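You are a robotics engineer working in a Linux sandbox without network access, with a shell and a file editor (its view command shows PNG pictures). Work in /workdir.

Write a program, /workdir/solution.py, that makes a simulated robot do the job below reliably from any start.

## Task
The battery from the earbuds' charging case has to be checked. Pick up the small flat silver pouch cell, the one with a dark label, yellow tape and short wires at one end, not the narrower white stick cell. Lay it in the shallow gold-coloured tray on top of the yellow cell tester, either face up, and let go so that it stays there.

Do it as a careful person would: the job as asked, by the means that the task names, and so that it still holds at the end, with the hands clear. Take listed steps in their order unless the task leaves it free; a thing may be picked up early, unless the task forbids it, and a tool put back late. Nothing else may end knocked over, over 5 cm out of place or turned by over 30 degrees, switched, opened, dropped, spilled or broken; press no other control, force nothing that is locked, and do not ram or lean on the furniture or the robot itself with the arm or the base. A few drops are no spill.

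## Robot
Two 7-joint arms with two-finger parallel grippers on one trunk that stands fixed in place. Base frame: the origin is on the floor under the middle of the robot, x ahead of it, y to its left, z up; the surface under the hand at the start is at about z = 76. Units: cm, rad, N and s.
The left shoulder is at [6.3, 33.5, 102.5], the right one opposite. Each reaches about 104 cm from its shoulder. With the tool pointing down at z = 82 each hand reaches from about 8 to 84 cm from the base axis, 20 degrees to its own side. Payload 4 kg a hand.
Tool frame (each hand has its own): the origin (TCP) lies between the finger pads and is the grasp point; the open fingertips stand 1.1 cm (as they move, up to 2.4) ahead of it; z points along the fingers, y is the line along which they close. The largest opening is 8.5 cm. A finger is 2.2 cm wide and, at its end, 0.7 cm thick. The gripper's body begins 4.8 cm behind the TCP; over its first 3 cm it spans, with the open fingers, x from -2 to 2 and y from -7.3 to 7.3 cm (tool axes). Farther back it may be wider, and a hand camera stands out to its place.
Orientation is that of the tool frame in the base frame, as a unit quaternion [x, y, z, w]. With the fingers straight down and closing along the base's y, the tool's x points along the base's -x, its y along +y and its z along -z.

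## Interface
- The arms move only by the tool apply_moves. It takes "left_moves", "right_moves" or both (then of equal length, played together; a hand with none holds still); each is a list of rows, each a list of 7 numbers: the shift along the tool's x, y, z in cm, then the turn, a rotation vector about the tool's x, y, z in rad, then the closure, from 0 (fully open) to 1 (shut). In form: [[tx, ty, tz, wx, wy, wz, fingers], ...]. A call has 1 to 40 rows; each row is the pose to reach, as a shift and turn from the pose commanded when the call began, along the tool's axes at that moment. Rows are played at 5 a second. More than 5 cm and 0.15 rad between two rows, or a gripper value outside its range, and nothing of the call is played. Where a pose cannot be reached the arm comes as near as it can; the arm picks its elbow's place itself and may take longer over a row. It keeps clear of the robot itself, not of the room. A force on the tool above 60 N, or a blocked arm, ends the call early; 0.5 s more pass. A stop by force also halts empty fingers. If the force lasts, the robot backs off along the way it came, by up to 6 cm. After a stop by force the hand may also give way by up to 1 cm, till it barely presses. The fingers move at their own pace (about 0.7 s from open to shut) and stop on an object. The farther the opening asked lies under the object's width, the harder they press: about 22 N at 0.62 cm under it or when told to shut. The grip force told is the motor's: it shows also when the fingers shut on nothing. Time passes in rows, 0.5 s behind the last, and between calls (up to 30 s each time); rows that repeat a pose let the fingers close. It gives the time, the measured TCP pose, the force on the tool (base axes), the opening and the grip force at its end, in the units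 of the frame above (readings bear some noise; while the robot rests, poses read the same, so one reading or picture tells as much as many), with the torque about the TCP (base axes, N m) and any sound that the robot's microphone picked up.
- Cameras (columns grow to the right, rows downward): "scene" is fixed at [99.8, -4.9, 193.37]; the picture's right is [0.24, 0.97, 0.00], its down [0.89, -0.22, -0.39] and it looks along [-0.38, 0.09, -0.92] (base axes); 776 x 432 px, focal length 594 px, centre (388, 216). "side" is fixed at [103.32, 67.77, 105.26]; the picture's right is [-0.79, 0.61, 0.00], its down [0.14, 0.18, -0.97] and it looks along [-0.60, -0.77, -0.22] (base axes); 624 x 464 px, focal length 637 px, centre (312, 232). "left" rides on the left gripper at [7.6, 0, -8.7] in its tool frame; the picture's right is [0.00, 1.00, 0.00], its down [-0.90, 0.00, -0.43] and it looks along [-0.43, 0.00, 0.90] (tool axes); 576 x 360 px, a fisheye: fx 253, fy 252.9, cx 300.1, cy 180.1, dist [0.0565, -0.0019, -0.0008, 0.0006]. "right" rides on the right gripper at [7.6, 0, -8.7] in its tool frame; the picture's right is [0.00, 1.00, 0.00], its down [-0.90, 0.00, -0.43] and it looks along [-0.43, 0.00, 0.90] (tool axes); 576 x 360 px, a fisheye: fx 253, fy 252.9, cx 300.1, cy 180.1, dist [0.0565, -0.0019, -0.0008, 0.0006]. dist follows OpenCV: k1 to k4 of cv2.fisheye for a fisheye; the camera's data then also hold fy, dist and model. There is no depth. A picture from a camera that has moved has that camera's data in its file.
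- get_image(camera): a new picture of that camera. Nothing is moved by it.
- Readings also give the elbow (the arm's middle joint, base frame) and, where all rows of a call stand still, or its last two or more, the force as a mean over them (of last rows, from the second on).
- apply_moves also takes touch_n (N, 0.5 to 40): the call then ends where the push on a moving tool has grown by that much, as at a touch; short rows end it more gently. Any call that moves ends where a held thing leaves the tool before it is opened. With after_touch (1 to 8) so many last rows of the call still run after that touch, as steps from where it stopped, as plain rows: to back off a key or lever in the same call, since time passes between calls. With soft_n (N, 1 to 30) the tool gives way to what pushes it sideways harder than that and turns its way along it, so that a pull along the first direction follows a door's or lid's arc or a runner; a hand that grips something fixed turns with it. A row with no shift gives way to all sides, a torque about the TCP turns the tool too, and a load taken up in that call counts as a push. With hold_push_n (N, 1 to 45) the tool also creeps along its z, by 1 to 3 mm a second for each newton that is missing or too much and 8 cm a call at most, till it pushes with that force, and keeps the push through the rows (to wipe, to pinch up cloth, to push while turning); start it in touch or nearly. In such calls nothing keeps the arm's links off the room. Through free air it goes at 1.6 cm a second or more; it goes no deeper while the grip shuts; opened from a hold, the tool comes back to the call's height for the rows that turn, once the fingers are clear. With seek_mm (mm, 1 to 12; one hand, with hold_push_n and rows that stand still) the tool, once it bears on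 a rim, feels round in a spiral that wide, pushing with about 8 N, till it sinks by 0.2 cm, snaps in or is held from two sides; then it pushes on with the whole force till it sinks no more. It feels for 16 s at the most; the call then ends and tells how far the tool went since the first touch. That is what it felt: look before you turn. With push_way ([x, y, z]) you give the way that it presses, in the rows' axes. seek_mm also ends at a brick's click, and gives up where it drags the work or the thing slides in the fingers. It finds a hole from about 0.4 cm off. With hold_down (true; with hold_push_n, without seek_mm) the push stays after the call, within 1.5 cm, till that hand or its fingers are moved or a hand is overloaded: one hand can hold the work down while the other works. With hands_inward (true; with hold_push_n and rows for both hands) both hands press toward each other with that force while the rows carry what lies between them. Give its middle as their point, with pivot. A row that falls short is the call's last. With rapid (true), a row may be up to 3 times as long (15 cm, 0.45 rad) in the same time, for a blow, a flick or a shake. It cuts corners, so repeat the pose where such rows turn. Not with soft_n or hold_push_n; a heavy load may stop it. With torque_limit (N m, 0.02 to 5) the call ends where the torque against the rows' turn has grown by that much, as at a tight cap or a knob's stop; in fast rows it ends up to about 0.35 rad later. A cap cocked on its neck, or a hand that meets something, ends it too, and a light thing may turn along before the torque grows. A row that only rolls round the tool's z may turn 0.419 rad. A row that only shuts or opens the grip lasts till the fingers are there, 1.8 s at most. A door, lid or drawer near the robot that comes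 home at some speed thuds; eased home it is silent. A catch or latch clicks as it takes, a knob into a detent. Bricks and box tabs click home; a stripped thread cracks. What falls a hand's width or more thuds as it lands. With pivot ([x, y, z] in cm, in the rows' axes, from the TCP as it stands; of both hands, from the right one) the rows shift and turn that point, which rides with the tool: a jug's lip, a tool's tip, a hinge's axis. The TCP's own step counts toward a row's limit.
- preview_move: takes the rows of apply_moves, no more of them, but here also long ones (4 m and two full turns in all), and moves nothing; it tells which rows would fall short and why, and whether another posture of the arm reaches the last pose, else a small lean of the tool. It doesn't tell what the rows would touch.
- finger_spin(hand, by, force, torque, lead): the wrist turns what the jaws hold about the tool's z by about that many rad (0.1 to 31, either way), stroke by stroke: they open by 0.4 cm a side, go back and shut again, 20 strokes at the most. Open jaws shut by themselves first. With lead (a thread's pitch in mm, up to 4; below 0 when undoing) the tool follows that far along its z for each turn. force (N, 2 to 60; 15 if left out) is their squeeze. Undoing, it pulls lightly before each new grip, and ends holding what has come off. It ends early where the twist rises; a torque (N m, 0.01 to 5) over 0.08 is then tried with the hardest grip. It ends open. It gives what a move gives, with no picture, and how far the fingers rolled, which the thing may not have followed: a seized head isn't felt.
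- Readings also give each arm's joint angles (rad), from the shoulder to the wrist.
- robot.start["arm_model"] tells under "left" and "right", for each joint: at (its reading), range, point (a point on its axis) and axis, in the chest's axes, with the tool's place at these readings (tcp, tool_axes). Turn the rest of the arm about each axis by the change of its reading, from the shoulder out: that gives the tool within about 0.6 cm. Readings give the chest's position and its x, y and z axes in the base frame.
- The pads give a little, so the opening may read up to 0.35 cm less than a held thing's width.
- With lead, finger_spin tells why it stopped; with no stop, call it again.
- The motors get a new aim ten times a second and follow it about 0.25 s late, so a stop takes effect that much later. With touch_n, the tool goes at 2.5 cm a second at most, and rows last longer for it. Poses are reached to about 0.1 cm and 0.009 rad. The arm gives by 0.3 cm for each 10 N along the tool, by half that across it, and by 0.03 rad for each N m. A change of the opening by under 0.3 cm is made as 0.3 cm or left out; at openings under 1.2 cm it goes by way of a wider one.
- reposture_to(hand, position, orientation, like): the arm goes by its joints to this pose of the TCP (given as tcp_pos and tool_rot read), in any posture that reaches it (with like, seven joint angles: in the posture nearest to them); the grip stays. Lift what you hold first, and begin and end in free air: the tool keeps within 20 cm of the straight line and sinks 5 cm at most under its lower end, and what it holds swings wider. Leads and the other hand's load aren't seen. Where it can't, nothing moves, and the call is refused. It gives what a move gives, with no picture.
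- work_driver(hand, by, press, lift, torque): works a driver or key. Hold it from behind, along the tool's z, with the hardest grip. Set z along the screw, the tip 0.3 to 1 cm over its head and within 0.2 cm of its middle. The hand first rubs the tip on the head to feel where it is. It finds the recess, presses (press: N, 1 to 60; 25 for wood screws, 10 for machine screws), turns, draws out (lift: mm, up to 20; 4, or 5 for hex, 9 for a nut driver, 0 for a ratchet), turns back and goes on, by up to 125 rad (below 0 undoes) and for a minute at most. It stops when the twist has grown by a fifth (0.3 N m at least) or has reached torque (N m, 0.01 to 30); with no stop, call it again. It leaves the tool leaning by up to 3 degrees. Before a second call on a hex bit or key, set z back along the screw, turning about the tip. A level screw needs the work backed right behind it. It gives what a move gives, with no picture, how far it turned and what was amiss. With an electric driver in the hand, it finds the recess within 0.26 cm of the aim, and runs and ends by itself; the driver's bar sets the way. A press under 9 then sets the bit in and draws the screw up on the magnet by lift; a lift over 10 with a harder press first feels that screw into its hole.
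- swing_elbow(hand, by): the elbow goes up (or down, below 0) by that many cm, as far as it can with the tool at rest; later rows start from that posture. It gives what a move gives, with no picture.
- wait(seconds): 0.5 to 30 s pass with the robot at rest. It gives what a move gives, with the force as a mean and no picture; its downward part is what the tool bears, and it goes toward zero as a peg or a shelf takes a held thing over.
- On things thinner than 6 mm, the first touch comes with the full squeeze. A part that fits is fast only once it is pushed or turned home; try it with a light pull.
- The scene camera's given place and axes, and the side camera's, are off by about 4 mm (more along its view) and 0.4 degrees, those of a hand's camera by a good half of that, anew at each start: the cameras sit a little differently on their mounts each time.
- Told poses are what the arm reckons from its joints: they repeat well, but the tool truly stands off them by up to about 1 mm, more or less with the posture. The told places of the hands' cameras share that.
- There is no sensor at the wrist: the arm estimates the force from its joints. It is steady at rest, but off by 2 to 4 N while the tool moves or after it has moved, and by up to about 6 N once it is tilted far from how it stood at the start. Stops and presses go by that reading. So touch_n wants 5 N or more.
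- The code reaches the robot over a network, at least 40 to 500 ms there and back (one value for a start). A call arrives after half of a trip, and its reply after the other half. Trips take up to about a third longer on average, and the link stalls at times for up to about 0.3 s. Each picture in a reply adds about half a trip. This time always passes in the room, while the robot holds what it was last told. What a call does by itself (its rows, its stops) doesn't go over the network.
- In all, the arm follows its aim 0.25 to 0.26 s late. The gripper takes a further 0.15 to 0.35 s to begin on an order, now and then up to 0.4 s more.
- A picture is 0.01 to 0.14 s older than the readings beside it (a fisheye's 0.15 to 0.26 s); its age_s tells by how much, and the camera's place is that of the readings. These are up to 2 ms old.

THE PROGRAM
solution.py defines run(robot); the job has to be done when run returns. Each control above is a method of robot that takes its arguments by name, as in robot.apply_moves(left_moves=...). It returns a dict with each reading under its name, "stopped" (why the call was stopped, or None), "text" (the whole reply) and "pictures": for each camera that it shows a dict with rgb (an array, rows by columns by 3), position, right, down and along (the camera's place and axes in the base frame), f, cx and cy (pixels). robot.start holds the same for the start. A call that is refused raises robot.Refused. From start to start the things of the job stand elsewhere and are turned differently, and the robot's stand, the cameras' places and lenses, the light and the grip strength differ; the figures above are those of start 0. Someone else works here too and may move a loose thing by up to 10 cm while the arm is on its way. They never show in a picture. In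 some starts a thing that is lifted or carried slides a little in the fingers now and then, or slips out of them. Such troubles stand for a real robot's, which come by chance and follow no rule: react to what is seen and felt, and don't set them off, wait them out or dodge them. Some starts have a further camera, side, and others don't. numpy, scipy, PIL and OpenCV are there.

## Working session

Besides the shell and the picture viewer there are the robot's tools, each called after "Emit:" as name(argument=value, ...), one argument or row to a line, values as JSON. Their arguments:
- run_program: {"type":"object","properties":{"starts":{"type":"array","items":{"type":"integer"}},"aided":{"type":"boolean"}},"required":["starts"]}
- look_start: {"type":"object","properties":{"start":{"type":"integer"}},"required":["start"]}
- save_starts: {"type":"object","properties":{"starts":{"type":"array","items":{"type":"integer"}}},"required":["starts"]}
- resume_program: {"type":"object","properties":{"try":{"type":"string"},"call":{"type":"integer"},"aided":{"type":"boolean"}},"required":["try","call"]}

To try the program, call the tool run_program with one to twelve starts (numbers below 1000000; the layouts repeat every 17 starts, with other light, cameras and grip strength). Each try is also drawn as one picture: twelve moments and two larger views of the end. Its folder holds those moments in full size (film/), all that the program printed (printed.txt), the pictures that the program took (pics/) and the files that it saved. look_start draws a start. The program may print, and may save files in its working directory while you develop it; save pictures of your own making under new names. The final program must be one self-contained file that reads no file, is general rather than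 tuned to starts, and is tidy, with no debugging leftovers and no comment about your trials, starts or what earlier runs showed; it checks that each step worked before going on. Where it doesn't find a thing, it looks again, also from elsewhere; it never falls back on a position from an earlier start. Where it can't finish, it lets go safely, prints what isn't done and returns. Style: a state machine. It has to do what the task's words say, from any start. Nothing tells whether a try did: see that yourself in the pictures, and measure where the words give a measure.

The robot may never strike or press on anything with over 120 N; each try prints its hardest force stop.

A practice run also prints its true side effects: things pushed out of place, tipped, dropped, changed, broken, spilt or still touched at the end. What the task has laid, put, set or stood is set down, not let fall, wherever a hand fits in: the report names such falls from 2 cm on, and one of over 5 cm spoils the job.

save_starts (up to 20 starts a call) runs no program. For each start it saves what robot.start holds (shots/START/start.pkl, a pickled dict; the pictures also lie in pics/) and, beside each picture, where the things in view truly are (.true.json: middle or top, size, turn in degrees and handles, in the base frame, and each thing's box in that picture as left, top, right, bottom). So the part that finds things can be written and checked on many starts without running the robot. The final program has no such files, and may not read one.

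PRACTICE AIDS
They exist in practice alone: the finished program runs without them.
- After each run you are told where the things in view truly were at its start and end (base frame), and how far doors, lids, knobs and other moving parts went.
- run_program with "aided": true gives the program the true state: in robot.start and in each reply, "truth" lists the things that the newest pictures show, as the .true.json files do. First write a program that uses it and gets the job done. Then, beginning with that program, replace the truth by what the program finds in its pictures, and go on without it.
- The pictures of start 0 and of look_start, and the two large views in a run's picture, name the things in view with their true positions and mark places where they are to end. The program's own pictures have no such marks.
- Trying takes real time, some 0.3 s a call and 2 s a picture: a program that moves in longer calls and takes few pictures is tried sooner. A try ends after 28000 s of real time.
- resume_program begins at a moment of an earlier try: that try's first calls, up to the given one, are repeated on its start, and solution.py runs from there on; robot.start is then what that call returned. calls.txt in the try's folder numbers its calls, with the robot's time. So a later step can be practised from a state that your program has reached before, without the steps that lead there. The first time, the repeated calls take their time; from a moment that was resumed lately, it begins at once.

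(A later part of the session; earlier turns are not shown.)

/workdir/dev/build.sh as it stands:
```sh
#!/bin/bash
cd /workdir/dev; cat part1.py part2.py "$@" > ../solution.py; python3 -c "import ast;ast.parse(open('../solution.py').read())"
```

```bash
cd /workdir && dev/build.sh && wc -l solution.py && python -c "import ast;ast.parse(open('solution.py').read())" && cat solution.py | sed -n 1,420p
```

```text
1008 solution.py
"""Lay the pouch cell in the tray of the cell tester.

One hand does the whole job. It is tilted forward, with its camera on the upper
side: that lengthens its reach, and the camera looks straight down between the
fingers. Hand positions are those of the toe, the lowest edge of the fingertips.
Units are cm, rad and N, in the base frame.
"""
from collections import namedtuple
from itertools import product

import cv2
import numpy as np
from scipy.optimize import minimize
from scipy.spatial.transform import Rotation
from scipy.special import ndtr

UP = np.array([0.0, 0.0, 1.0])

# The bench and the things on it.
BENCH_Z = 76.0
BENCH_WINDOW = (np.array([62.0, 0.0]), np.array([36.0, 56.0]))  # middle, half size
CELL_HALF = (1.21, 0.79)      # body without the wires
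CELL_THICK = 0.55
TAPE_FROM = 0.58              # along the body, from its middle toward the wires
LABEL_SPAN = (-1.01, 0.33, 0.57)
TAPE_COLOUR = np.array([1.0, 0.8, 0.12])
TRAY_HALF = (3.9, 2.9)
TRAY_Z = BENCH_Z + 4.7
RIM_Z = TRAY_Z + 0.5
TESTER_HALF = (4.7, 3.7)

Sighting = namedtuple("Sighting", "point yaw score on_edge", defaults=[False])  # point: middle of the upper face


def flat(angle):
    return np.array([np.cos(angle), np.sin(angle), 0.0])


def wrap(angle):
    return (angle + np.pi) % (2 * np.pi) - np.pi


def apart(a, b):
    """Level distance between two points."""
    return float(np.hypot(a[0] - b[0], a[1] - b[1]))


def level_with(point, z):
    """The point straight over or under a point, at height z."""
    return np.array([point[0], point[1], z])


def lattice(half_u, half_v, step):
    """Points (u, v) that cover a rectangle about the origin, as rows by columns by 2."""
    axes = [step * np.arange(-round(half / step), round(half / step) + 1) for half in (half_u, half_v)]
    return np.stack(np.meshgrid(*axes, indexing="ij"), axis=-1)


def spread(point, yaw, uv):
    """Lays points (u, v) level about a point, with u along yaw."""
    return point + uv[..., :1] * flat(yaw) + uv[..., 1:] * flat(yaw + np.pi / 2)


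def local(point, yaw, points):
    """The inverse of spread."""
    return (points - point) @ np.column_stack([flat(yaw), flat(yaw + np.pi / 2)])


def within(sighting, half, points):
    """Which points lie over or under a rectangle about a sighting."""
    return (np.abs(local(sighting.point, sighting.yaw, points)) < half).all(axis=-1)


# ---------------------------------------------------------------- seeing

class View:
    """A picture with its camera."""

    def __init__(self, picture, shift=0.0):
        self.data = picture
        self.rgb = cv2.GaussianBlur(picture["rgb"].astype(np.float32), (0, 0), 0.6)
        self.axes = np.column_stack([picture[k] for k in ("right", "down", "along")])
        self.origin = np.asarray(picture["position"], float) + shift * self.axes[:, 0]

    def pixels(self, points):
        x, y, z = np.moveaxis((points - self.origin) @ self.axes, -1, 0)
        if self.data.get("model") == "fisheye":
            radius = np.maximum(np.hypot(x, y), 1e-9)
            angle = np.arctan2(radius, z)
            scale = angle * np.polyval([*self.data["dist"][::-1], 1.0], angle ** 2) / radius
        else:
            scale = 1.0 / np.maximum(z, 1e-3)
        return (self.data["cx"] + self.data["f"] * x * scale,
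                self.data["cy"] + self.data.get("fy", self.data["f"]) * y * scale)

    def colours(self, points):
        """The colours at a grid of points; black where they are out of the picture."""
        column, row = (np.clip(a, -9, 9999).astype(np.float32) for a in self.pixels(points))
        return cv2.remap(self.rgb, column, row, cv2.INTER_LINEAR)

    def grain(self, point):
        """The size of a pixel at a point."""
        return np.linalg.norm(point - self.origin) / self.data["f"]

    def at_height(self, point, z):
        """The point at height z that is seen in the same direction."""
        return self.origin + (point - self.origin) * (z - self.origin[2]) / (point[2] - self.origin[2])

    def plan(self, window, z, step):
        """The level plane at height z as seen from above: its points and their colours."""
        middle, half = window
        points = spread(level_with(middle, z), 0.0, lattice(*half, step))
        return points, self.colours(points)


def around(point, radius):
    return point[:2], (radius, radius)


def yellowness(rgb):
    """About 0.3 for the tape and for gold; near 0 for grey, red, green and dark."""
    red, green, blue = np.moveaxis(rgb, -1, 0)
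    return (np.minimum(red, green) - blue - 0.3 * np.abs(red - 1.25 * green)) / (red + green + blue + 60)


def patch(uv, u_from, u_to, half_v, blur):
    """A blurred rectangle, sampled at points (u, v)."""
    u, v = uv[..., 0], uv[..., 1]
    return ((ndtr((u - u_from) / blur) - ndtr((u - u_to) / blur))
            * (ndtr((v + half_v) / blur) - ndtr((v - half_v) / blur))).ravel()


class CellFace:
    """The cell from above: yellow tape, silver pouch and label, on a ground of any colour."""

    anchor = np.array([(TAPE_FROM + CELL_HALF[0]) / 2, 0.0])
    yaws = np.radians(np.arange(0, 360, 15))

    def __init__(self, grain, step):
        self.uv = lattice(CELL_HALF[0] + 0.3, CELL_HALF[1] + 0.25, step)
        tape, silver, dark = self.parts(np.hypot(0.9 * grain, 0.3 * step))
        grey = np.ones(3)
        columns = [np.kron(tape, TAPE_COLOUR), np.kron(tape, grey), np.kron(silver, grey), np.kron(dark, grey)]
        columns += [np.kron(1 - tape - silver - dark, channel) for channel in np.eye(3)]
        self.solver = np.linalg.pinv(np.column_stack(columns)).astype(np.float32)
        tape_alone = columns[:2] + [np.kron(1 - tape, channel) for channel in np.eye(3)]
        self.bases = [np.linalg.qr(np.column_stack(c))[0].astype(np.float32) for c in (columns, tape_alone)]

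    def parts(self, blur):
        """Where the tape, the silver and the dark part lie."""
        tape = patch(self.uv, TAPE_FROM, CELL_HALF[0], CELL_HALF[1] + 0.02, blur)
        pouch = patch(self.uv, -CELL_HALF[0], TAPE_FROM, CELL_HALF[1] - 0.02, blur)
        label = patch(self.uv, *LABEL_SPAN, blur)
        return tape, pouch - label, label

    def rate(self, colours):
        """For each set of samples, how much better the whole face fits than a mere yellow spot."""
        samples = colours.reshape(len(colours), -1)
        whole, spot = (np.mean((samples - samples @ b @ b.T) ** 2, axis=1) + 16.0 for b in self.bases)
        tape, haze, silver, dark = (samples @ self.solver[:4].T).T
        yellow = np.clip((tape - 0.5 * np.maximum(haze, 0)) / (0.35 * np.maximum(silver, 90)), 0, 1)
        bright = np.clip(silver / np.maximum(0.8 * dark, 0.4 * np.maximum(tape, 50)), 0, 1)
        return (1 - whole / spot) * yellow * bright


class CellEdge(CellFace):
    """The cell standing on its long edge: a silver bar with a yellow end, between shaded sides."""

    def parts(self, blur):
        tape = patch(self.uv, TAPE_FROM, CELL_HALF[0], CELL_THICK / 2 + 0.02, blur)
        bar = patch(self.uv, -CELL_HALF[0], TAPE_FROM, CELL_THICK / 2 - 0.05, blur)
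        return tape, bar, patch(self.uv, -CELL_HALF[0], TAPE_FROM, CELL_THICK, blur) - bar


class TrayFace:
    """The tray from above: a gold floor within a dark rim."""

    anchor = np.zeros(2)
    yaws = np.radians(np.arange(0, 180, 5))

    def __init__(self, grain, step):
        along = np.linspace(-0.9, 0.9, int(2 * TRAY_HALF[1] / step))[:, None]
        normals = np.array([[1, 0], [-1, 0], [0, 1], [0, -1]])[:, None]
        edges = (normals + along * normals[..., ::-1]) * TRAY_HALF
        self.uv = np.stack([edges * 0.4, edges * 0.7, edges - normals * (0.15 + grain), edges + normals * 0.15])
        self.uv = self.uv.reshape(16, -1, 2)

    @staticmethod
    def rate(colours):
        """For each set of samples, how well gold fills the floor and ends at all four sides."""
        rings = colours.reshape(len(colours), 4, 4, -1, 3)
        filled = np.clip(yellowness(rings[:, :3]) / 0.12, 0, 1).mean(axis=(1, 2, 3))
        gold = np.maximum(rings[..., 0] - rings[..., 2], 0)
        sides = np.clip(1 - gold[:, 3] / (gold[:, 2] + 1), -0.3, 1).mean(axis=2)
        return filled ** 2 * (sides.mean(axis=1) + sides.min(axis=1)) / 2


def scan(face, points, colours, seeds, step, count):
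    """Tries a face at every yaw with its anchor on the seed pixels of a plan; gives the best, set apart."""
    rows, columns = np.nonzero(seeds)
    if not len(rows):
        return []
    pad = int(np.abs(face.uv - face.anchor).sum(axis=-1).max() / step) + 2
    padded = np.pad(colours, ((pad, pad), (pad, pad), (0, 0)))
    scores = []
    for yaw in face.yaws:
        reach = np.rint(spread(np.zeros(3), yaw, face.uv - face.anchor) / step).astype(int).reshape(-1, 3) + pad
        scores.append(face.rate(padded[rows[:, None] + reach[:, 0], columns[:, None] + reach[:, 1]]))
    best, yaws = np.max(scores, axis=0), face.yaws[np.argmax(scores, axis=0)]
    found = []
    for k in np.argsort(-best):
        point = spread(points[rows[k], columns[k]], yaws[k], -face.anchor)
        if all(apart(point, other.point) > 1.5 for other in found):
            found.append(Sighting(point, yaws[k], best[k]))
        if len(found) == count or best[k] < 0.15:
            break
    return found


def fit(view, face_type, guess, step):
    """Refines a sighting; in a close view of the cell, its apparent size also gives its height."""
    grain = view.grain(guess.point)
    face = face_type(grain, step)
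    close = face_type is not TrayFace and grain < 0.12

    def pose(x):
        point = guess.point + [x[0], x[1], 0.0]
        return view.at_height(point, point[2] + (np.clip(x[3], -1.5, 1.5) if close else 0.0)), guess.yaw + x[2]

    def cost(x):
        return -face.rate(view.colours(spread(*pose(x), face.uv))[None])[0]

    steps = np.diag([0.15, 0.15, 0.1, 0.5][:4 if close else 3])
    result = minimize(cost, 0 * steps[0], method="Nelder-Mead",
                      options=dict(initial_simplex=np.vstack([0 * steps[0], steps]), xatol=0.005, fatol=1e-4))
    point, yaw = pose(result.x)
    return Sighting(point, wrap(yaw), -result.fun)


def cell_sightings(view, window, heights, face_type=CellFace):
    """Likely places of the cell's upper face at about the given heights, the best first."""
    step, found = 0.1, []
    for z in heights:
        points, colours = view.plan(window, z, step)
        seeds = yellowness(cv2.blur(colours, (3, 3))) > 0.13
        seeds[1::2] = seeds[:, 1::2] = False
        face = face_type(view.grain(points.mean(axis=(0, 1))), 0.15)
        found += [fit(view, face_type, guess, 0.07) for guess in scan(face, points, colours, seeds, step, 4)]
    return sorted(found, key=lambda sighting: -sighting.score)


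def edge_sightings(view, window, heights):
    """The same for the cell on its edge; as a bare bar is easier to mistake, it is judged more strictly."""
    found = cell_sightings(view, window, [z + 2 * CELL_HALF[1] - CELL_THICK for z in heights], CellEdge)
    return [sighting._replace(score=sighting.score ** 3, on_edge=True) for sighting in found]


def new_spot(before, now, window):
    """The cell in any upright pose, as a bright spot that a fixed camera did not show before; or None."""
    z, step = BENCH_Z + 0.1 + 2 * CELL_HALF[1], 0.1
    points, colours = now.plan(window, z, step)
    gain = (colours - before.plan(window, z, step)[1])[..., 1]
    gain = cv2.GaussianBlur(gain, (0, 0), 0.25 / step) - cv2.GaussianBlur(gain, (0, 0), 1.2 / step)
    if gain.max() < 22:
        return None
    peak = points.reshape(-1, 3)[np.argmax(gain)]
    spot = points[(gain > 0.5 * gain.max()) & (np.linalg.norm(points - peak, axis=-1) < 1.5)]
    long_way = np.linalg.svd(spot - spot.mean(axis=0))[2][0]
    return Sighting(spot.mean(axis=0), np.arctan2(long_way[1], long_way[0]), 0.0, on_edge=True)


def tray_sighting(view, window):
    """The likeliest place of the tray's floor, or None."""
    step = 0.2
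    points, colours = view.plan(window, TRAY_Z, step)
    seeds = cv2.blur((yellowness(colours) > 0.1).astype(np.float32), (25, 25)) > 0.65
    face = TrayFace(view.grain(points.mean(axis=(0, 1))), 0.8)
    found = [fit(view, TrayFace, guess, 0.3) for guess in scan(face, points, colours, seeds, step, 2)]
    return max(found, key=lambda sighting: sighting.score, default=None)


def tray_under_hand(view, tray, heading):
    """Whether gold is seen just where the tray's far part should be; the fingers hide the rest."""
    points = spread(tray.point, tray.yaw, lattice(*np.add(TRAY_HALF, 2.0), 0.25))
    far = local(tray.point, heading, points)[..., 0] > 1.2
    gold, floor = yellowness(view.colours(points))[far] > 0.1, within(tray, TRAY_HALF, points)[far]
    return np.sum(gold & floor) > 0.4 * np.sum(gold | floor)


def camera_shift(view, tcp, axes):
    """How far a hand camera truly sits to its right, from the mirror line of the shut fingers."""
    step, half_span, half_search = 0.02, 30, 35
    zy = lattice(1.4, step * (half_span + half_search), step) + [0.5, 0.0]
    points = tcp + 1.1 * axes[:, 0] + zy[..., :1] * axes[:, 2] + zy[..., 1:] * axes[:, 1]
    slope = np.gradient(view.colours(points).mean(axis=(0, 2)))
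    spans = np.lib.stride_tricks.sliding_window_view(slope, 2 * half_span + 1)
    mirror = -np.sum(spans * spans[:, ::-1], axis=1) / (np.sum(spans ** 2, axis=1) + 1e-6)
    return -step * (np.argmax(mirror) - half_search) if mirror.max() > 0.75 else None


def clutter(colours, step):
    """Which pixels of a plan show something other than bare bench or mat."""
    red, green, blue = np.moveaxis(colours, -1, 0)
    light = colours.mean(axis=-1)
    grey = (np.ptp(colours, axis=-1) < 0.25 * light + 6) & (light > 3)
    bench = grey & (light < 1.9 * np.median(light[grey] if grey.any() else light))
    mat = red > 1.2 * np.maximum(green, blue)
    mat &= yellowness(colours) < 0.08
    smooth = cv2.medianBlur(colours.astype(np.uint8), int(0.8 / step) * 2 + 1).astype(np.float32)
    thin = np.abs(colours - smooth).max(axis=-1) > 0.2 * smooth.max(axis=-1) + 12
    return thin | ~(bench | mat)


class ClutterMap:
    """Where a view shows things standing in the way, leaving out the cell itself."""

    def __init__(self, view, window, z, step, cell=None):
        points, colours = view.plan(window, z, step)
        if cell is not None:
            outside = (np.abs(local(view.at_height(cell.point, z), cell.yaw, points)) - CELL_HALF).max(axis=-1)
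            colours[outside < 0.25] = np.median(colours[(outside >= 0.25) & (outside < 0.6)], axis=0)
        self.taken = clutter(colours, step).astype(np.float32)
        self.corner, self.step = points[0, 0, :2], step

    def share(self, points):
        """The share of a grid of points that is not clear."""
        index = ((points[..., :2] - self.corner) / self.step).astype(np.float32)
        return float(cv2.remap(self.taken, index[..., 1], index[..., 0], cv2.INTER_LINEAR, borderValue=1).mean())


class TrayMap:
    """The same for the tester's top, where all but the tray's floor is in the way."""

    def __init__(self, tray):
        self.tray = tray

    def share(self, points):
        return 1.0 - float(within(self.tray, TRAY_HALF, points).mean())


# ---------------------------------------------------------------- moving

TOE = np.array([-1.1, 0.0, 2.4])   # in the tool frame, with the fingers nearly shut
FULL_OPENING = 8.5
FINGER_THICK = 0.7
HAND_PROFILE = np.array([[-4.8, 2.0, 5.0], [-3.0, 1.9, 3.6], [-1.0, 1.3, 1.6], [2.4, 1.1, 0.75]])  # z, half x, half y
TILT = np.radians(25)
MAX_TILT = np.radians(42)
TRAVEL_Z = BENCH_Z + 12.0
TOUCH_N = 6.0
GUARD_N = 12.0
FEEL_DEPTH = 1.6    # the arm gives way by a good part of this before a touch is felt

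Attitude = namedtuple("Attitude", "heading tilt lean")  # where the fingers point, how far forward, how far aside


class Setback(Exception):
    """A step did not work out."""


class Slip(Setback):
    """The cell has left the fingers."""


def tool_axes(attitude):
    heading, tilt, lean = attitude
    return Rotation.from_euler("ZXY", [heading, lean, -tilt]).as_matrix() * [1, -1, -1]


def hand_skin(opening):
    """Points on the outside of the fingers and their links, from the toe along the tool's axes."""
    z, across, face = np.meshgrid(np.linspace(-4.8, 2.4, 10), np.linspace(-1, 1, 9), (-1, 1))
    half_x, half_y = (np.interp(z, HAND_PROFILE[:, 0], HAND_PROFILE[:, k]) for k in (1, 2))
    return np.stack([face * half_x, across * (half_y + opening / 2), z], axis=-1).reshape(-1, 3) - TOE


class Arm:
    """One arm, moved by its toe and attitude."""

    def __init__(self, robot, name, readings):
        self.robot, self.name, self.readings = robot, name, readings
        self.side = 1 if name == "left" else -1
        model = robot.start["arm_model"][name]
        shoulder, elbow, wrist = np.array(model["point"])[[1, 3, 5]]
        self.shoulder = shoulder + robot.start["chest position"]
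        self.tool_length = np.linalg.norm(wrist - model["tcp"])
        self.span = np.linalg.norm(elbow - shoulder) + np.linalg.norm(wrist - elbow)
        # The heading is counted from the middle of the wrist's roll, so that no turn runs into its stop.
        self.heading = np.arctan2(*(wrist - elbow)[1::-1]) + np.sign(model["axis"][6][2]) * model["at"][6]
        self.closure = float(np.clip(1 - self.width / FULL_OPENING, 0, 1))
        self.camera_shift = None
        self.loaded = False

    @property
    def tcp(self):
        return np.array(self.readings[self.name + "_tcp_pos"], float)

    @property
    def axes(self):
        return Rotation.from_quat(self.readings[self.name + "_tool_rot"]).as_matrix()

    @property
    def toe(self):
        return self.tcp + self.axes @ TOE

    @property
    def attitude(self):
        heading, lean, pitch = Rotation.from_matrix(self.axes * [1, -1, -1]).as_euler("ZXY")
        return Attitude(self.heading + wrap(heading - self.heading), -pitch, lean)

    @property
    def width(self):
        return self.readings[self.name + "_grip_width"]

    def bearing(self, point):
        return float(np.arctan2(point[1] - self.shoulder[1], point[0] - self.shoulder[0]))

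    def slack(self, toe, attitude):
        """How far the arm is from being fully stretched in a pose."""
        wrist = toe - tool_axes(attitude) @ (TOE + [0, 0, self.tool_length])
```

```bash
cd /workdir && cat solution.py | sed -n 420,1100p
```

```text
        wrist = toe - tool_axes(attitude) @ (TOE + [0, 0, self.tool_length])
        return self.span - np.linalg.norm(wrist - self.shoulder)

    def facing(self, toe):
        """The attitude that points away from the shoulder with just the tilt needed to reach; None if too far."""
        attitudes = (Attitude(self.bearing(toe), tilt, 0.0) for tilt in np.arange(TILT, MAX_TILT, 0.01))
        return next((attitude for attitude in attitudes if self.slack(toe, attitude) > 2.0), None)

    def reaches(self, point):
        return self.facing(point + 3 * UP) is not None

    def play(self, poses, **options):
        """Plays a list of (toe, attitude) as one call; tells whether it ran to its end."""
        tcp, axes, rows = self.tcp, self.axes, []
        for toe, attitude in poses:
            aim = tool_axes(attitude)
            turn = Rotation.from_matrix(axes.T @ aim).as_rotvec()
            rows.append([*(axes.T @ (toe - aim @ TOE - tcp)).tolist(), *turn.tolist(), self.closure])
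        self.readings.update(self.robot.apply_moves(**{self.name + "_moves": rows}, **options))
        self.heading = self.attitude.heading
        if self.loaded and self.width < 0.3:
            self.loaded = False
            raise Slip("the cell slipped out of the fingers")
        return not self.readings["stopped"]

    def glide(self, toe, attitude=None, step=3.0, **options):
        """Moves the toe in a straight line; tells whether nothing stopped it."""
        start, turned_from = self.toe, np.array(self.attitude)
        turn = np.zeros(3) if attitude is None else np.array(attitude) - turned_from
        count = int(np.ceil(max(np.linalg.norm(toe - start) / step, np.abs(turn).sum() / 0.12, 1)))
        poses = [(start + (toe - start) * k / count, Attitude(*(turned_from + turn * k / count)))
                 for k in range(1, count + 1)]
        per_call = 14 if np.abs(turn).sum() > 1.6 else 40
        return all(self.play(poses[k:k + per_call], **options) for k in range(0, count, per_call))

    def go(self, toe, attitude=None, **options):
        """Moves the toe to a place and makes sure that it got there."""
        for _ in range(2):
            self.glide(toe, attitude, **options)
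            if np.linalg.norm(self.toe - toe) < 0.5:
                return
        raise Setback(f"the {self.name} hand did not get where it was sent")

    def rise(self, z=TRAVEL_Z):
        """Goes up, and inward too where the arm would else be stretched."""
        toe = self.toe
        if toe[2] < z - 0.5:
            toe[2] = z
            self.go(toe - max(0.0, 1.0 - self.slack(toe, self.attitude)) * flat(self.bearing(toe)))

    def feel_down(self, ground, attitude=None):
        """Sinks onto the ground expected at a point, and tells whether it touched. An early stop has to repeat."""
        stop = np.inf
        for _ in range(5):
            if self.glide(ground - FEEL_DEPTH * UP, attitude, step=0.15, touch_n=TOUCH_N):
                return False
            previous, stop = stop, self.toe[2]
            if stop < ground[2] + 0.25 or previous - stop < 0.12:
                break
        return True

    def set_opening(self, opening):
        """Sets the opening that later moves ask for."""
        self.closure = 1.0 - opening / FULL_OPENING

    def work_fingers(self, opening):
        """Opens or shuts the fingers in place; the hand is loaded if they shut on the cell's width or length."""
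        self.set_opening(opening)
        row = [0.0] * 6 + [self.closure]
        self.readings.update(self.robot.apply_moves(**{self.name + "_moves": [row] * 3}))
        self.loaded = opening == 0 and any(abs(self.width - 2 * half) < 0.3 for half in CELL_HALF)

    def park(self):
        self.rise()
        self.go(np.array([42.0, self.side * 40.0, BENCH_Z + 23]))

    def look(self):
        """A picture from the hand camera; shut fingers in it show how the camera sits."""
        picture = self.robot.get_image(camera=self.name)["pictures"][self.name]
        if self.camera_shift is None and self.width < 0.1:
            self.camera_shift = camera_shift(View(picture), self.tcp, self.axes)
        return View(picture, self.camera_shift or 0.0)


# ---------------------------------------------------------------- planning

HOVER = 6.5         # height of the toe over the cell's ground before it sinks
CARRY_Z = BENCH_Z + 4.0
OVER_TRAY_Z = TRAY_Z + 1.7

Grasp = namedtuple("Grasp", "arm attitude offset opening")  # offset: of the toe from the cell, ahead and aside
Stroke = namedtuple("Stroke", "arm attitude start end")


def on_tester(point):
    return point[2] >= TRAY_Z


def settle(cell, tray, view):
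    """Puts a sighting, whose height is only roughly known, on what it must rest on; gives it and that ground."""
    height = 2 * CELL_HALF[1] if cell.on_edge else CELL_THICK
    z = cell.point[2] - height
    if z > BENCH_Z + 2.3 and within(tray, np.add(TESTER_HALF, 0.5), cell.point):
        z = TRAY_Z
    elif z < BENCH_Z + 0.9:
        z = BENCH_Z + 0.1
    point = view.at_height(cell.point, z + height)
    return cell._replace(point=point), level_with(point, z)


def toe_for(grasp, cell):
    """The pose of the toe that takes a lying cell, as last seen, with a grasp."""
    heading = grasp.attitude.heading + wrap(4 * (cell.yaw - grasp.attitude.heading)) / 4
    return spread(cell.point - CELL_THICK * UP, heading, grasp.offset), grasp.attitude._replace(heading=heading)


def meets_tester(toe, attitude, skin, tray):
    """Whether a hand that comes down on the bench would brush the tester."""
    if on_tester(toe) or apart(toe, tray.point) > 15:
        return False
    points = toe + skin @ tool_axes(attitude).T
    return bool(np.any(within(tray, TESTER_HALF, points) & (points[:, 2] < RIM_Z + 0.2)))


def easy_poses(arms, ground, tray, headings, tilts, leans):
    """The (arm, attitude, cost) with which a place is reached. The first arm is preferred, if it reaches the tray."""
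    for rank, arm in enumerate(arms):
        bearing, arm_cost = arm.bearing(ground), 2 * rank + (0 if arm.reaches(tray.point) else 20)
        for heading, tilt, lean in product(headings, np.radians(tilts), leans):
            swing = wrap(heading - bearing)
            attitude = Attitude(bearing + swing, tilt, lean)
            if abs(swing) < 1.9 and min(arm.slack(ground + z * UP, attitude) for z in (0, HOVER)) > 1.2:
                yield arm, attitude, arm_cost + 0.3 * abs(swing) + 3 * abs(tilt - TILT) + 10 * abs(lean)


def cheapest(options):
    """Of (cost, choice) pairs, the best choice, or None."""
    return min(options, key=lambda option: option[0], default=(0, None))[1]


def crowding(toe, heading, opening, things):
    """How much lies where the fingers come down; their ends slope, so the toe counts most."""
    share = 0.0
    for side in (-1, 1):
        aside = side * (opening + FINGER_THICK) / 2
        share += things.share(spread(toe, heading, lattice(0.6, 0.4, 0.1) + [0.3, aside]))
        share += things.share(spread(toe, heading, lattice(1.4, 0.7, 0.1) + [0.5, aside])) * 0.5
    return share


def sameness(toe, heading, tried):
    """How much a pose is like those, as (toe, heading), that were tried before."""
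    return sum(np.exp(-apart(toe, place) / 0.6) + 0.5 * np.exp(-apart(toe, place) / 3.0)
               for place, other in tried if abs(wrap(other - heading)) < 0.5)


def choose_grasp(arms, cell, ground, tray, things, tried):
    """The best grasp unlike those tried, or None: across the cell's width, at need across its length."""
    fits = [(0.8, 0.0), (0.8, 0.2), (0.8, -0.2), (0.55, 0.0), (0.55, 0.1), (0.55, -0.1)]  # play, aside
    options = []
    for span, turn, span_cost in ((2 * CELL_HALF[1], 0.0, 0.0), (2 * CELL_HALF[0], np.pi / 2, 5.0)):
        skin, headings = hand_skin(span + 0.8), (cell.yaw + turn, cell.yaw + turn + np.pi)
        poses = easy_poses(arms, ground, tray, headings, (15, 25, 33), (0, 0.04, -0.04, 0.08, -0.08))
        for (arm, attitude, pose_cost), ahead, (play, aside) in product(poses, (-0.3, -0.7, 0.1, 0.5), fits):
            grasp = Grasp(arm, attitude, np.array([ahead, aside]), span + play)
            toe = spread(ground, attitude.heading, grasp.offset)
            if meets_tester(toe, attitude, skin, tray):
                continue
            cost = (span_cost + pose_cost + 0.4 * abs(ahead + 0.3) + 0.7 * abs(aside) - 0.5 * play
                    + 4 * crowding(toe, attitude.heading, grasp.opening, things)
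                    + sameness(toe, attitude.heading, tried))
            options.append((cost, grasp))
    return cheapest(options)


def choose_stroke(arms, cell, ground, tray, things, tried):
    """The best sideways stroke of the shut fingers to tip a standing cell over or push a lying one free, or None."""
    lift, beyond = (0.8, 0.5) if cell.on_edge else (0.65 if on_tester(ground) else 0.1, 1.5)
    headings = cell.yaw + np.radians(np.arange(0, 360, 15))
    skin, options = hand_skin(0.0), []
    for arm, attitude, pose_cost in easy_poses(arms, ground, tray, headings, (10, 18, 25, 33), (0,)):
        farthest_back = min(1.7, 0.3 / np.tan(attitude.tilt))
        for back, side in product((farthest_back, farthest_back / 2), (-1, 1)):
            path = spread(ground + lift * UP, attitude.heading,
                          np.array([[-back, side * aside] for aside in np.linspace(-2.6, beyond, 4)]))
            if any(meets_tester(toe, attitude, skin, tray) for toe in path):
                continue
            landing = spread(ground, attitude.heading, np.array([0.0, side * (beyond + 1.5)]))
            cost = (pose_cost + apart(landing, tray.point) * (1 if on_tester(ground) else -1)
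                    + (8 * abs(np.sin(attitude.heading - cell.yaw)) if cell.on_edge else 0)
                    + 4 * sameness(path[0], attitude.heading, tried)
                    + 3 * things.share(spread(path[0], attitude.heading, lattice(1.2, 0.8, 0.2)))
                    + 8 * things.share(spread(landing, attitude.heading, lattice(1.4, 1.6, 0.2))))
            options.append((cost, Stroke(arm, attitude, path[0], path[-1])))
    return cheapest(options)


def bench_clutter(view):
    return ClutterMap(view, BENCH_WINDOW, BENCH_Z + 0.5, 0.25)


def choose_route(start, end, tray, things):
    """Waypoints for carrying: low and over bare bench, where a cell that slips comes to no harm."""
    options = []
    for detour in np.arange(0.0, 21.0, 3.0):
        x = min(start[0], end[0]) - detour
        corners = np.array([start, [x, 0.8 * start[1] + 0.2 * end[1], 0], [x, 0.1 * start[1] + 0.9 * end[1], 0], end])
        corners[:, 2] = CARRY_Z
        cost, nearest = 0.0, np.inf
        for a, b in zip(corners, corners[1:]):
            length, heading = apart(a, b), np.arctan2(*(b - a)[1::-1])
            strip = spread((a + b) / 2, heading, lattice(length / 2, 3.5, 0.5))
            cost += length * (1 + 15 * things.share(strip))
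            nearest = min(nearest, np.linalg.norm(local(tray.point, 0.0, strip), axis=-1).min())
        if nearest > np.hypot(*TESTER_HALF) + 1.0:
            options.append((cost, list(corners[1:])))
    return cheapest(options) or []


def bare_spot(things, near):
    """A clear place on the bench that both hands reach."""
    spots = spread(np.array([56.0, 0.0, BENCH_Z]), 0.0, lattice(9, 15, 3.0)).reshape(-1, 3)
    return min(spots, key=lambda spot: 300 * things.share(spread(spot, 0.0, lattice(5, 5, 0.5))) + apart(spot, near))


def lies_in_tray(cell, tray):
    """Whether the cell lies on a face, with its corners and its wires over the tray's floor."""
    outline = spread(cell.point, cell.yaw, np.array([[-1, -1], [-1, 1], [1, -1], [1, 1], [2, 0]]) * CELL_HALF)
    return on_tester(cell.point) and not cell.on_edge and bool(within(tray, np.add(TRAY_HALF, -0.15), outline).all())


# ---------------------------------------------------------------- the job

CELL_TRACE, CELL_LIKELY, CELL_SURE = 0.2, 0.42, 0.55   # least scores: where it is expected, from afar, close up
TRAY_LIKELY, TRAY_SURE = 0.22, 0.4
CELL_HEIGHTS = (BENCH_Z + 0.1 + CELL_THICK, BENCH_Z + 2.5, TRAY_Z + CELL_THICK)
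LOOKOUTS = [("left", 52, 24), ("left", 58, 8), ("left", 58, 34), ("left", 42, 8),
            ("right", 56, -8), ("right", 56, -28)]
GRASPS_PER_PLACE = 4
MAX_NUDGES = 6
MAX_NEW_AIMS = 2
MAX_STATES = 200


class Job:
    """The state machine: each state does its step, checks it and returns the next state."""

    def __init__(self, robot):
        self.robot = robot
        readings = dict(robot.start)
        self.arms = {name: Arm(robot, name, readings) for name in ("left", "right")}
        self.arm = None          # the arm at work; the other one is parked
        self.cell = self.tray = self.grasp = self.stroke = self.close_view = None
        self.handled_at = None   # where the fingers last had the cell; near there it may stand on its edge
        self.lookouts = list(LOOKOUTS)
        self.doubted = []        # places where a close look showed no cell
        self.tried = []          # (toe, heading) of the grasps since the cell last moved
        self.nudged = []         # the same for all strokes
        self.new_aims = 0
        self.trouble = "too many steps had to be repeated"

    def run(self):
        state = self.search
        for _ in range(MAX_STATES):
            try:
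                state = state()
            except (Setback, self.robot.Refused) as setback:
                print("Setback:", setback)
                state = self.find_dropped if isinstance(setback, Slip) else self.recover
            if state is None:
                return
        self.give_up()

    def use(self, arm):
        """Makes an arm the one at work: the other one is parked, and this one has its camera on the far side."""
        if arm is self.arm:
            return
        for other in self.arms.values():
            if other is not arm:
                other.park()
        self.arm = arm
        ready = np.array([50.0, arm.side * 27.0, BENCH_Z + 20])
        arm.rise()
        arm.set_opening(0.0)
        arm.go(ready)
        arm.go(ready, arm.facing(ready))
        arm.look()

    def bring_over(self, arm, toe, attitude, opening):
        """Brings a hand to hover over a pose of its toe."""
        self.use(arm)
        arm.set_opening(opening)
        if apart(arm.toe, toe) > 10:
            arm.go(level_with(toe, max(TRAVEL_Z, toe[2] + HOVER)) - 3 * flat(arm.bearing(toe)), attitude)
        arm.go(toe + HOVER * UP, attitude)

    def arms_in_turn(self):
        return sorted(self.arms.values(), key=lambda arm: arm is not self.arm)

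    def fixed_view(self, camera):
        return View(self.robot.get_image(camera=camera)["pictures"][camera])

    def views(self):
        """New pictures, one camera after the other, the most telling first."""
        yield self.fixed_view("scene")
        yield self.arm.look()
        if "side" in self.robot.start["pictures"]:
            yield self.fixed_view("side")

    def doubts(self, point):
        return sum(apart(point, place) < 2.0 for place in self.doubted)

    def tries(self, point):
        return sum(apart(point, place) < 2.0 for place, _ in self.tried)

    def near_handled(self, point):
        return self.handled_at is not None and apart(point, self.handled_at) < 5.0

    def sight_cell(self, view, window, heights):
        sightings = cell_sightings(view, window, heights)
        if self.handled_at is not None:
            sightings += edge_sightings(view, around(self.handled_at, 14), heights)
        return sightings

    def track(self, radius=1.0):
        """Measures the cell anew with the hand camera; tells whether it is still in its place."""
        last, view = self.cell, self.arm.look()
        for seen in cell_sightings(view, around(last.point, 3.5), [last.point[2]]) + [fit(view, CellFace, last, 0.07)]:
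            if seen.score > CELL_TRACE and apart(seen.point, last.point) < radius \
                    and abs(wrap(seen.yaw - last.yaw)) < 0.2:
                if seen.score > CELL_LIKELY:
                    self.cell = seen._replace(point=level_with(seen.point, last.point[2]))
                return True
        return False

    def find_tray(self, view, window, least):
        sighting = tray_sighting(view, window)
        if sighting is None or sighting.score < least:
            return False
        self.tray = sighting
        return True

    def expect_cell(self, point):
        self.cell, self.handled_at = self.cell._replace(point=point), point

    def release(self):
        """Lets go of the cell, which stands on something, and lifts the fingers off it."""
        arm = self.arm
        self.expect_cell(arm.toe + CELL_THICK * UP)
        arm.work_fingers(arm.width + 1.0)
        arm.go(arm.toe + 3 * UP, step=1.0)

    def set_down(self):
        """Sets the cell down on bare bench."""
        arm = self.arm
        spot = bare_spot(bench_clutter(self.fixed_view("scene")), arm.toe)
        arm.rise(OVER_TRAY_Z)
        arm.go(level_with(spot, OVER_TRAY_Z), arm.facing(spot))
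        arm.go(spot + 1.7 * UP, step=0.5, touch_n=GUARD_N)
        arm.feel_down(spot)
        self.release()

    # States.

    def search(self):
        """Takes a hand camera to the next lookout."""
        if not self.lookouts:
            return self.compare
        name, x, y = self.lookouts.pop(0)
        self.use(self.arms[name])
        lookout = np.array([x, y, BENCH_Z + 18])
        self.arm.rise()
        self.arm.go(lookout, self.arm.facing(lookout))
        return self.survey

    def compare(self):
        """Last resort for a fallen cell, which may stand on its end: finds what is new on the bench."""
        if self.handled_at is not None:
            view = self.fixed_view("scene")
            spot = new_spot(View(self.robot.start["pictures"]["scene"]), view, around(self.handled_at, 10))
            if spot is not None:
                self.cell, self.close_view = spot, view
                return self.plan
        self.trouble = "the tray was not found" if self.tray is None else "the cell was not found within reach"
        return self.give_up

    def survey(self):
        """Finds the tray and the cell roughly."""
        cells, tray_seen = [], False
        for view in self.views():
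            tray_seen = tray_seen or self.find_tray(view, BENCH_WINDOW, TRAY_LIKELY)
            sightings = self.sight_cell(view, BENCH_WINDOW, CELL_HEIGHTS[:1])
            if self.tray is not None:
                sightings += cell_sightings(view, around(self.tray.point, 6), CELL_HEIGHTS[-1:])
            cells += [s for s in sightings if s.score > CELL_LIKELY and self.doubts(s.point) < 2
                      and any(arm.reaches(s.point) for arm in self.arms.values())]
            if tray_seen and any(s.score > 0.65 for s in cells):
                break
        if not cells or self.tray is None:
            return self.search
        self.cell = max(cells, key=lambda s: s.score - 0.2 * self.doubts(s.point))
        return self.inspect

    def inspect(self):
        """Looks at the cell from above and makes sure of it."""
        place = self.cell.point
        self.use(next((arm for arm in self.arms_in_turn() if arm.reaches(place)), self.arm))
        arm = self.arm
        back = 5.0 + 3.0 * min(self.doubts(place), 1)
        lookout = level_with(place, max(TRAVEL_Z, place[2] + 9)) - back * flat(arm.bearing(place))
        attitude = arm.facing(lookout)
        if attitude is not None:
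            arm.rise()
            arm.set_opening(0.0)
            arm.go(lookout, attitude)
            self.close_view = arm.look()
            sightings = [s for s in self.sight_cell(self.close_view, around(place, 14), CELL_HEIGHTS)
                         if s.score > (CELL_LIKELY if self.near_handled(s.point) else CELL_SURE)]
            if sightings:
                self.cell = max(sightings, key=lambda s: s.score)
                return self.inspect if apart(self.cell.point, place) > 2.5 else self.plan
        self.doubted.append(place)
        return self.stand_back

    def stand_back(self):
        """Clears the view for a new survey."""
        arm = self.arm
        arm.rise()
        back = level_with(arm.toe, BENCH_Z + 18) - 14 * flat(arm.bearing(arm.toe))
        back[0] = max(back[0], 42.0)
        arm.go(back, arm.facing(back))
        return self.survey

    def plan(self):
        """Judges from the close view whether the cell lies in the tray; else chooses a grasp, or first a nudge."""
        view, arms = self.close_view, self.arms_in_turn()
        if apart(self.cell.point, self.tray.point) < 12:
            self.find_tray(view, around(self.tray.point, 14), TRAY_SURE)
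        self.cell, ground = settle(self.cell, self.tray, view)
        if lies_in_tray(self.cell, self.tray):
            return self.withdraw
        if not any(arm.reaches(self.tray.point) for arm in arms):
            self.trouble = "the tray is out of reach"
            return self.give_up
        things = (TrayMap(self.tray) if on_tester(ground)
                  else ClutterMap(view, around(ground, 12), ground[2] + 0.2, 0.1, self.cell))
        if not self.cell.on_edge and self.tries(ground) < GRASPS_PER_PLACE:
            self.grasp = choose_grasp(arms, self.cell, ground, self.tray, things, self.tried)
            if self.grasp is not None:
                return self.approach
        self.stroke = choose_stroke(arms, self.cell, ground, self.tray, things, self.nudged)
        if self.stroke is not None and len(self.nudged) < MAX_NUDGES:
            return self.nudge
        self.trouble = "the cell lies where neither hand can take it"
        return self.give_up

    def nudge(self):
        """Gently tips the cell over or pushes it to where it can be taken; the next look tells how that went."""
        arm, attitude, start, end = self.stroke
        self.nudged.append((start, attitude.heading))
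        self.tried = []
        self.bring_over(arm, start, attitude, 0.0)
        arm.go(start, step=0.5, touch_n=GUARD_N)
        arm.glide(end, step=0.3, touch_n=TOUCH_N)
        arm.go(arm.toe + 3 * UP, step=1.5)
        self.expect_cell(level_with(end, self.cell.point[2]))
        return self.inspect

    def approach(self):
        """Brings the open fingers down on both sides of the cell, measuring it again on the way."""
        toe, attitude = toe_for(self.grasp, self.cell)
        self.tried.append((toe, attitude.heading))
        self.bring_over(self.grasp.arm, toe, attitude, self.grasp.opening)
        if not self.track():
            raise Setback("the cell is no longer where it was")
        toe, attitude = toe_for(self.grasp, self.cell)
        self.arm.go(toe + 1.0 * UP, attitude, step=0.5, touch_n=GUARD_N)
        if not self.track() and self.tries(toe) < 2:
            raise Setback("the cell is not seen between the fingers")
        return self.take

    def take(self):
        """Feels for the ground, shuts the fingers and lifts."""
        arm = self.arm
        toe, attitude = toe_for(self.grasp, self.cell)
        on_bench = toe[2] < BENCH_Z + 0.5
        highest = toe[2] + (0.22 if on_bench else 0.7) + 1.9 * abs(attitude.lean)
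        if not arm.feel_down(toe, attitude):
            raise Setback("the fingers felt no ground beside the cell")
        if arm.toe[2] > highest and self.tries(toe) < 3:
            raise Setback("a finger came down on something")
        self.handled_at = toe
        arm.work_fingers(0.0)
        if not arm.loaded:
            arm.work_fingers(self.grasp.opening)
            raise Setback("the fingers did not close on the cell")
        arm.go(level_with(arm.toe, max(CARRY_Z, arm.toe[2] + 1.7)), step=1.0)
        self.doubted, self.tried, self.lookouts = [], [], list(LOOKOUTS)
        return self.carry

    def carry(self):
        """Takes the cell to just before the tester."""
        arm, view = self.arm, self.fixed_view("scene")
        self.find_tray(view, around(self.tray.point, 16), TRAY_LIKELY)
        if arm.reaches(self.tray.point) and arm.toe[2] < CARRY_Z + 0.5:
            attitude = arm.facing(self.tray.point + 3 * UP)
            gate = self.tray.point - 12.5 * flat(attitude.heading)
            for waypoint in choose_route(arm.toe, gate, self.tray, bench_clutter(view)):
                arm.go(waypoint, attitude)
        return self.aim

    def aim(self):
        """Measures the tray with the hand camera, from a place where the fingers don't hide it."""
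        arm, expected = self.arm, self.tray.point
        if not arm.reaches(expected):
            return self.hand_over
        attitude = arm.facing(expected + 3 * UP)
        for back, z in ((8.5, OVER_TRAY_Z), (9.0, OVER_TRAY_Z + 3), (11.0, OVER_TRAY_Z + 8)):
            arm.rise(z)
            arm.go(level_with(expected, z) - back * flat(attitude.heading), attitude)
            if self.find_tray(arm.look(), around(expected, 16), TRAY_SURE):
                return self.lay if apart(self.tray.point, expected) < 3 and arm.reaches(self.tray.point) else self.aim
        if any(self.find_tray(view, BENCH_WINDOW, TRAY_LIKELY) for view in self.views()):
            return self.aim
        self.trouble = "the tray was not found again"
        return self.give_up

    def hand_over(self):
        """Sets the cell down for the other hand, as this one doesn't reach the tray."""
        self.set_down()
        return self.inspect

    def lay(self):
        """Sets the cell down in the middle of the tray and lets go."""
        arm = self.arm
        attitude = arm.facing(self.tray.point + 3 * UP)
        wires = flat(self.cell.yaw - self.grasp.attitude.heading + attitude.heading)
        toe = self.tray.point + self.grasp.offset[0] * flat(attitude.heading) - 0.4 * wires
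        arm.go(level_with(toe, OVER_TRAY_Z), attitude, step=2.0)
        if self.new_aims < MAX_NEW_AIMS and not tray_under_hand(arm.look(), self.tray, attitude.heading):
            self.new_aims += 1
            return self.aim
        if not arm.feel_down(toe, attitude):
            raise Setback("the tray's floor was not felt where it should be")
        self.release()
        return self.inspect

    def withdraw(self):
        """Takes the hand well clear, and checks on the way that the cell has stayed."""
        arm = self.arm
        clear = arm.toe - 6 * flat(arm.bearing(arm.toe)) + 3 * UP
        arm.go(clear, arm.facing(clear))
        if not self.track(radius=1.5):
            return self.inspect
        clear = clear - 10 * flat(arm.bearing(clear)) + 4 * UP
        arm.go(clear, arm.facing(clear))
        print("Done: the pouch cell lies in the tester's tray.")
        return None

    def find_dropped(self):
        """After a slip, the cell is first looked for under the hand."""
        toe = self.arm.toe
        self.expect_cell(level_with(toe, CELL_HEIGHTS[-1 if within(self.tray, TESTER_HALF, toe) else 0]))
        return self.inspect

    def recover(self):
        """After any other setback: gets the hand free, and goes on from what it holds."""
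        arm = self.arm
        if arm is None or self.cell is None or self.tray is None:
            return self.search
        arm.glide(arm.toe + 1.5 * UP, step=1.5)
        return self.aim if arm.loaded else self.inspect

    def give_up(self):
        """Sets down what the hand holds, takes it clear and tells what is not done."""
        arm = self.arm
        try:
            if arm is not None and arm.loaded:
                self.set_down()
            if arm is not None:
                arm.rise()
        except (Setback, self.robot.Refused) as setback:
            print("Setback:", setback)
        print(f"Not done: the pouch cell was not seen lying in the tray, because {self.trouble}.")
        return None


def run(robot):
    Job(robot).run()
```

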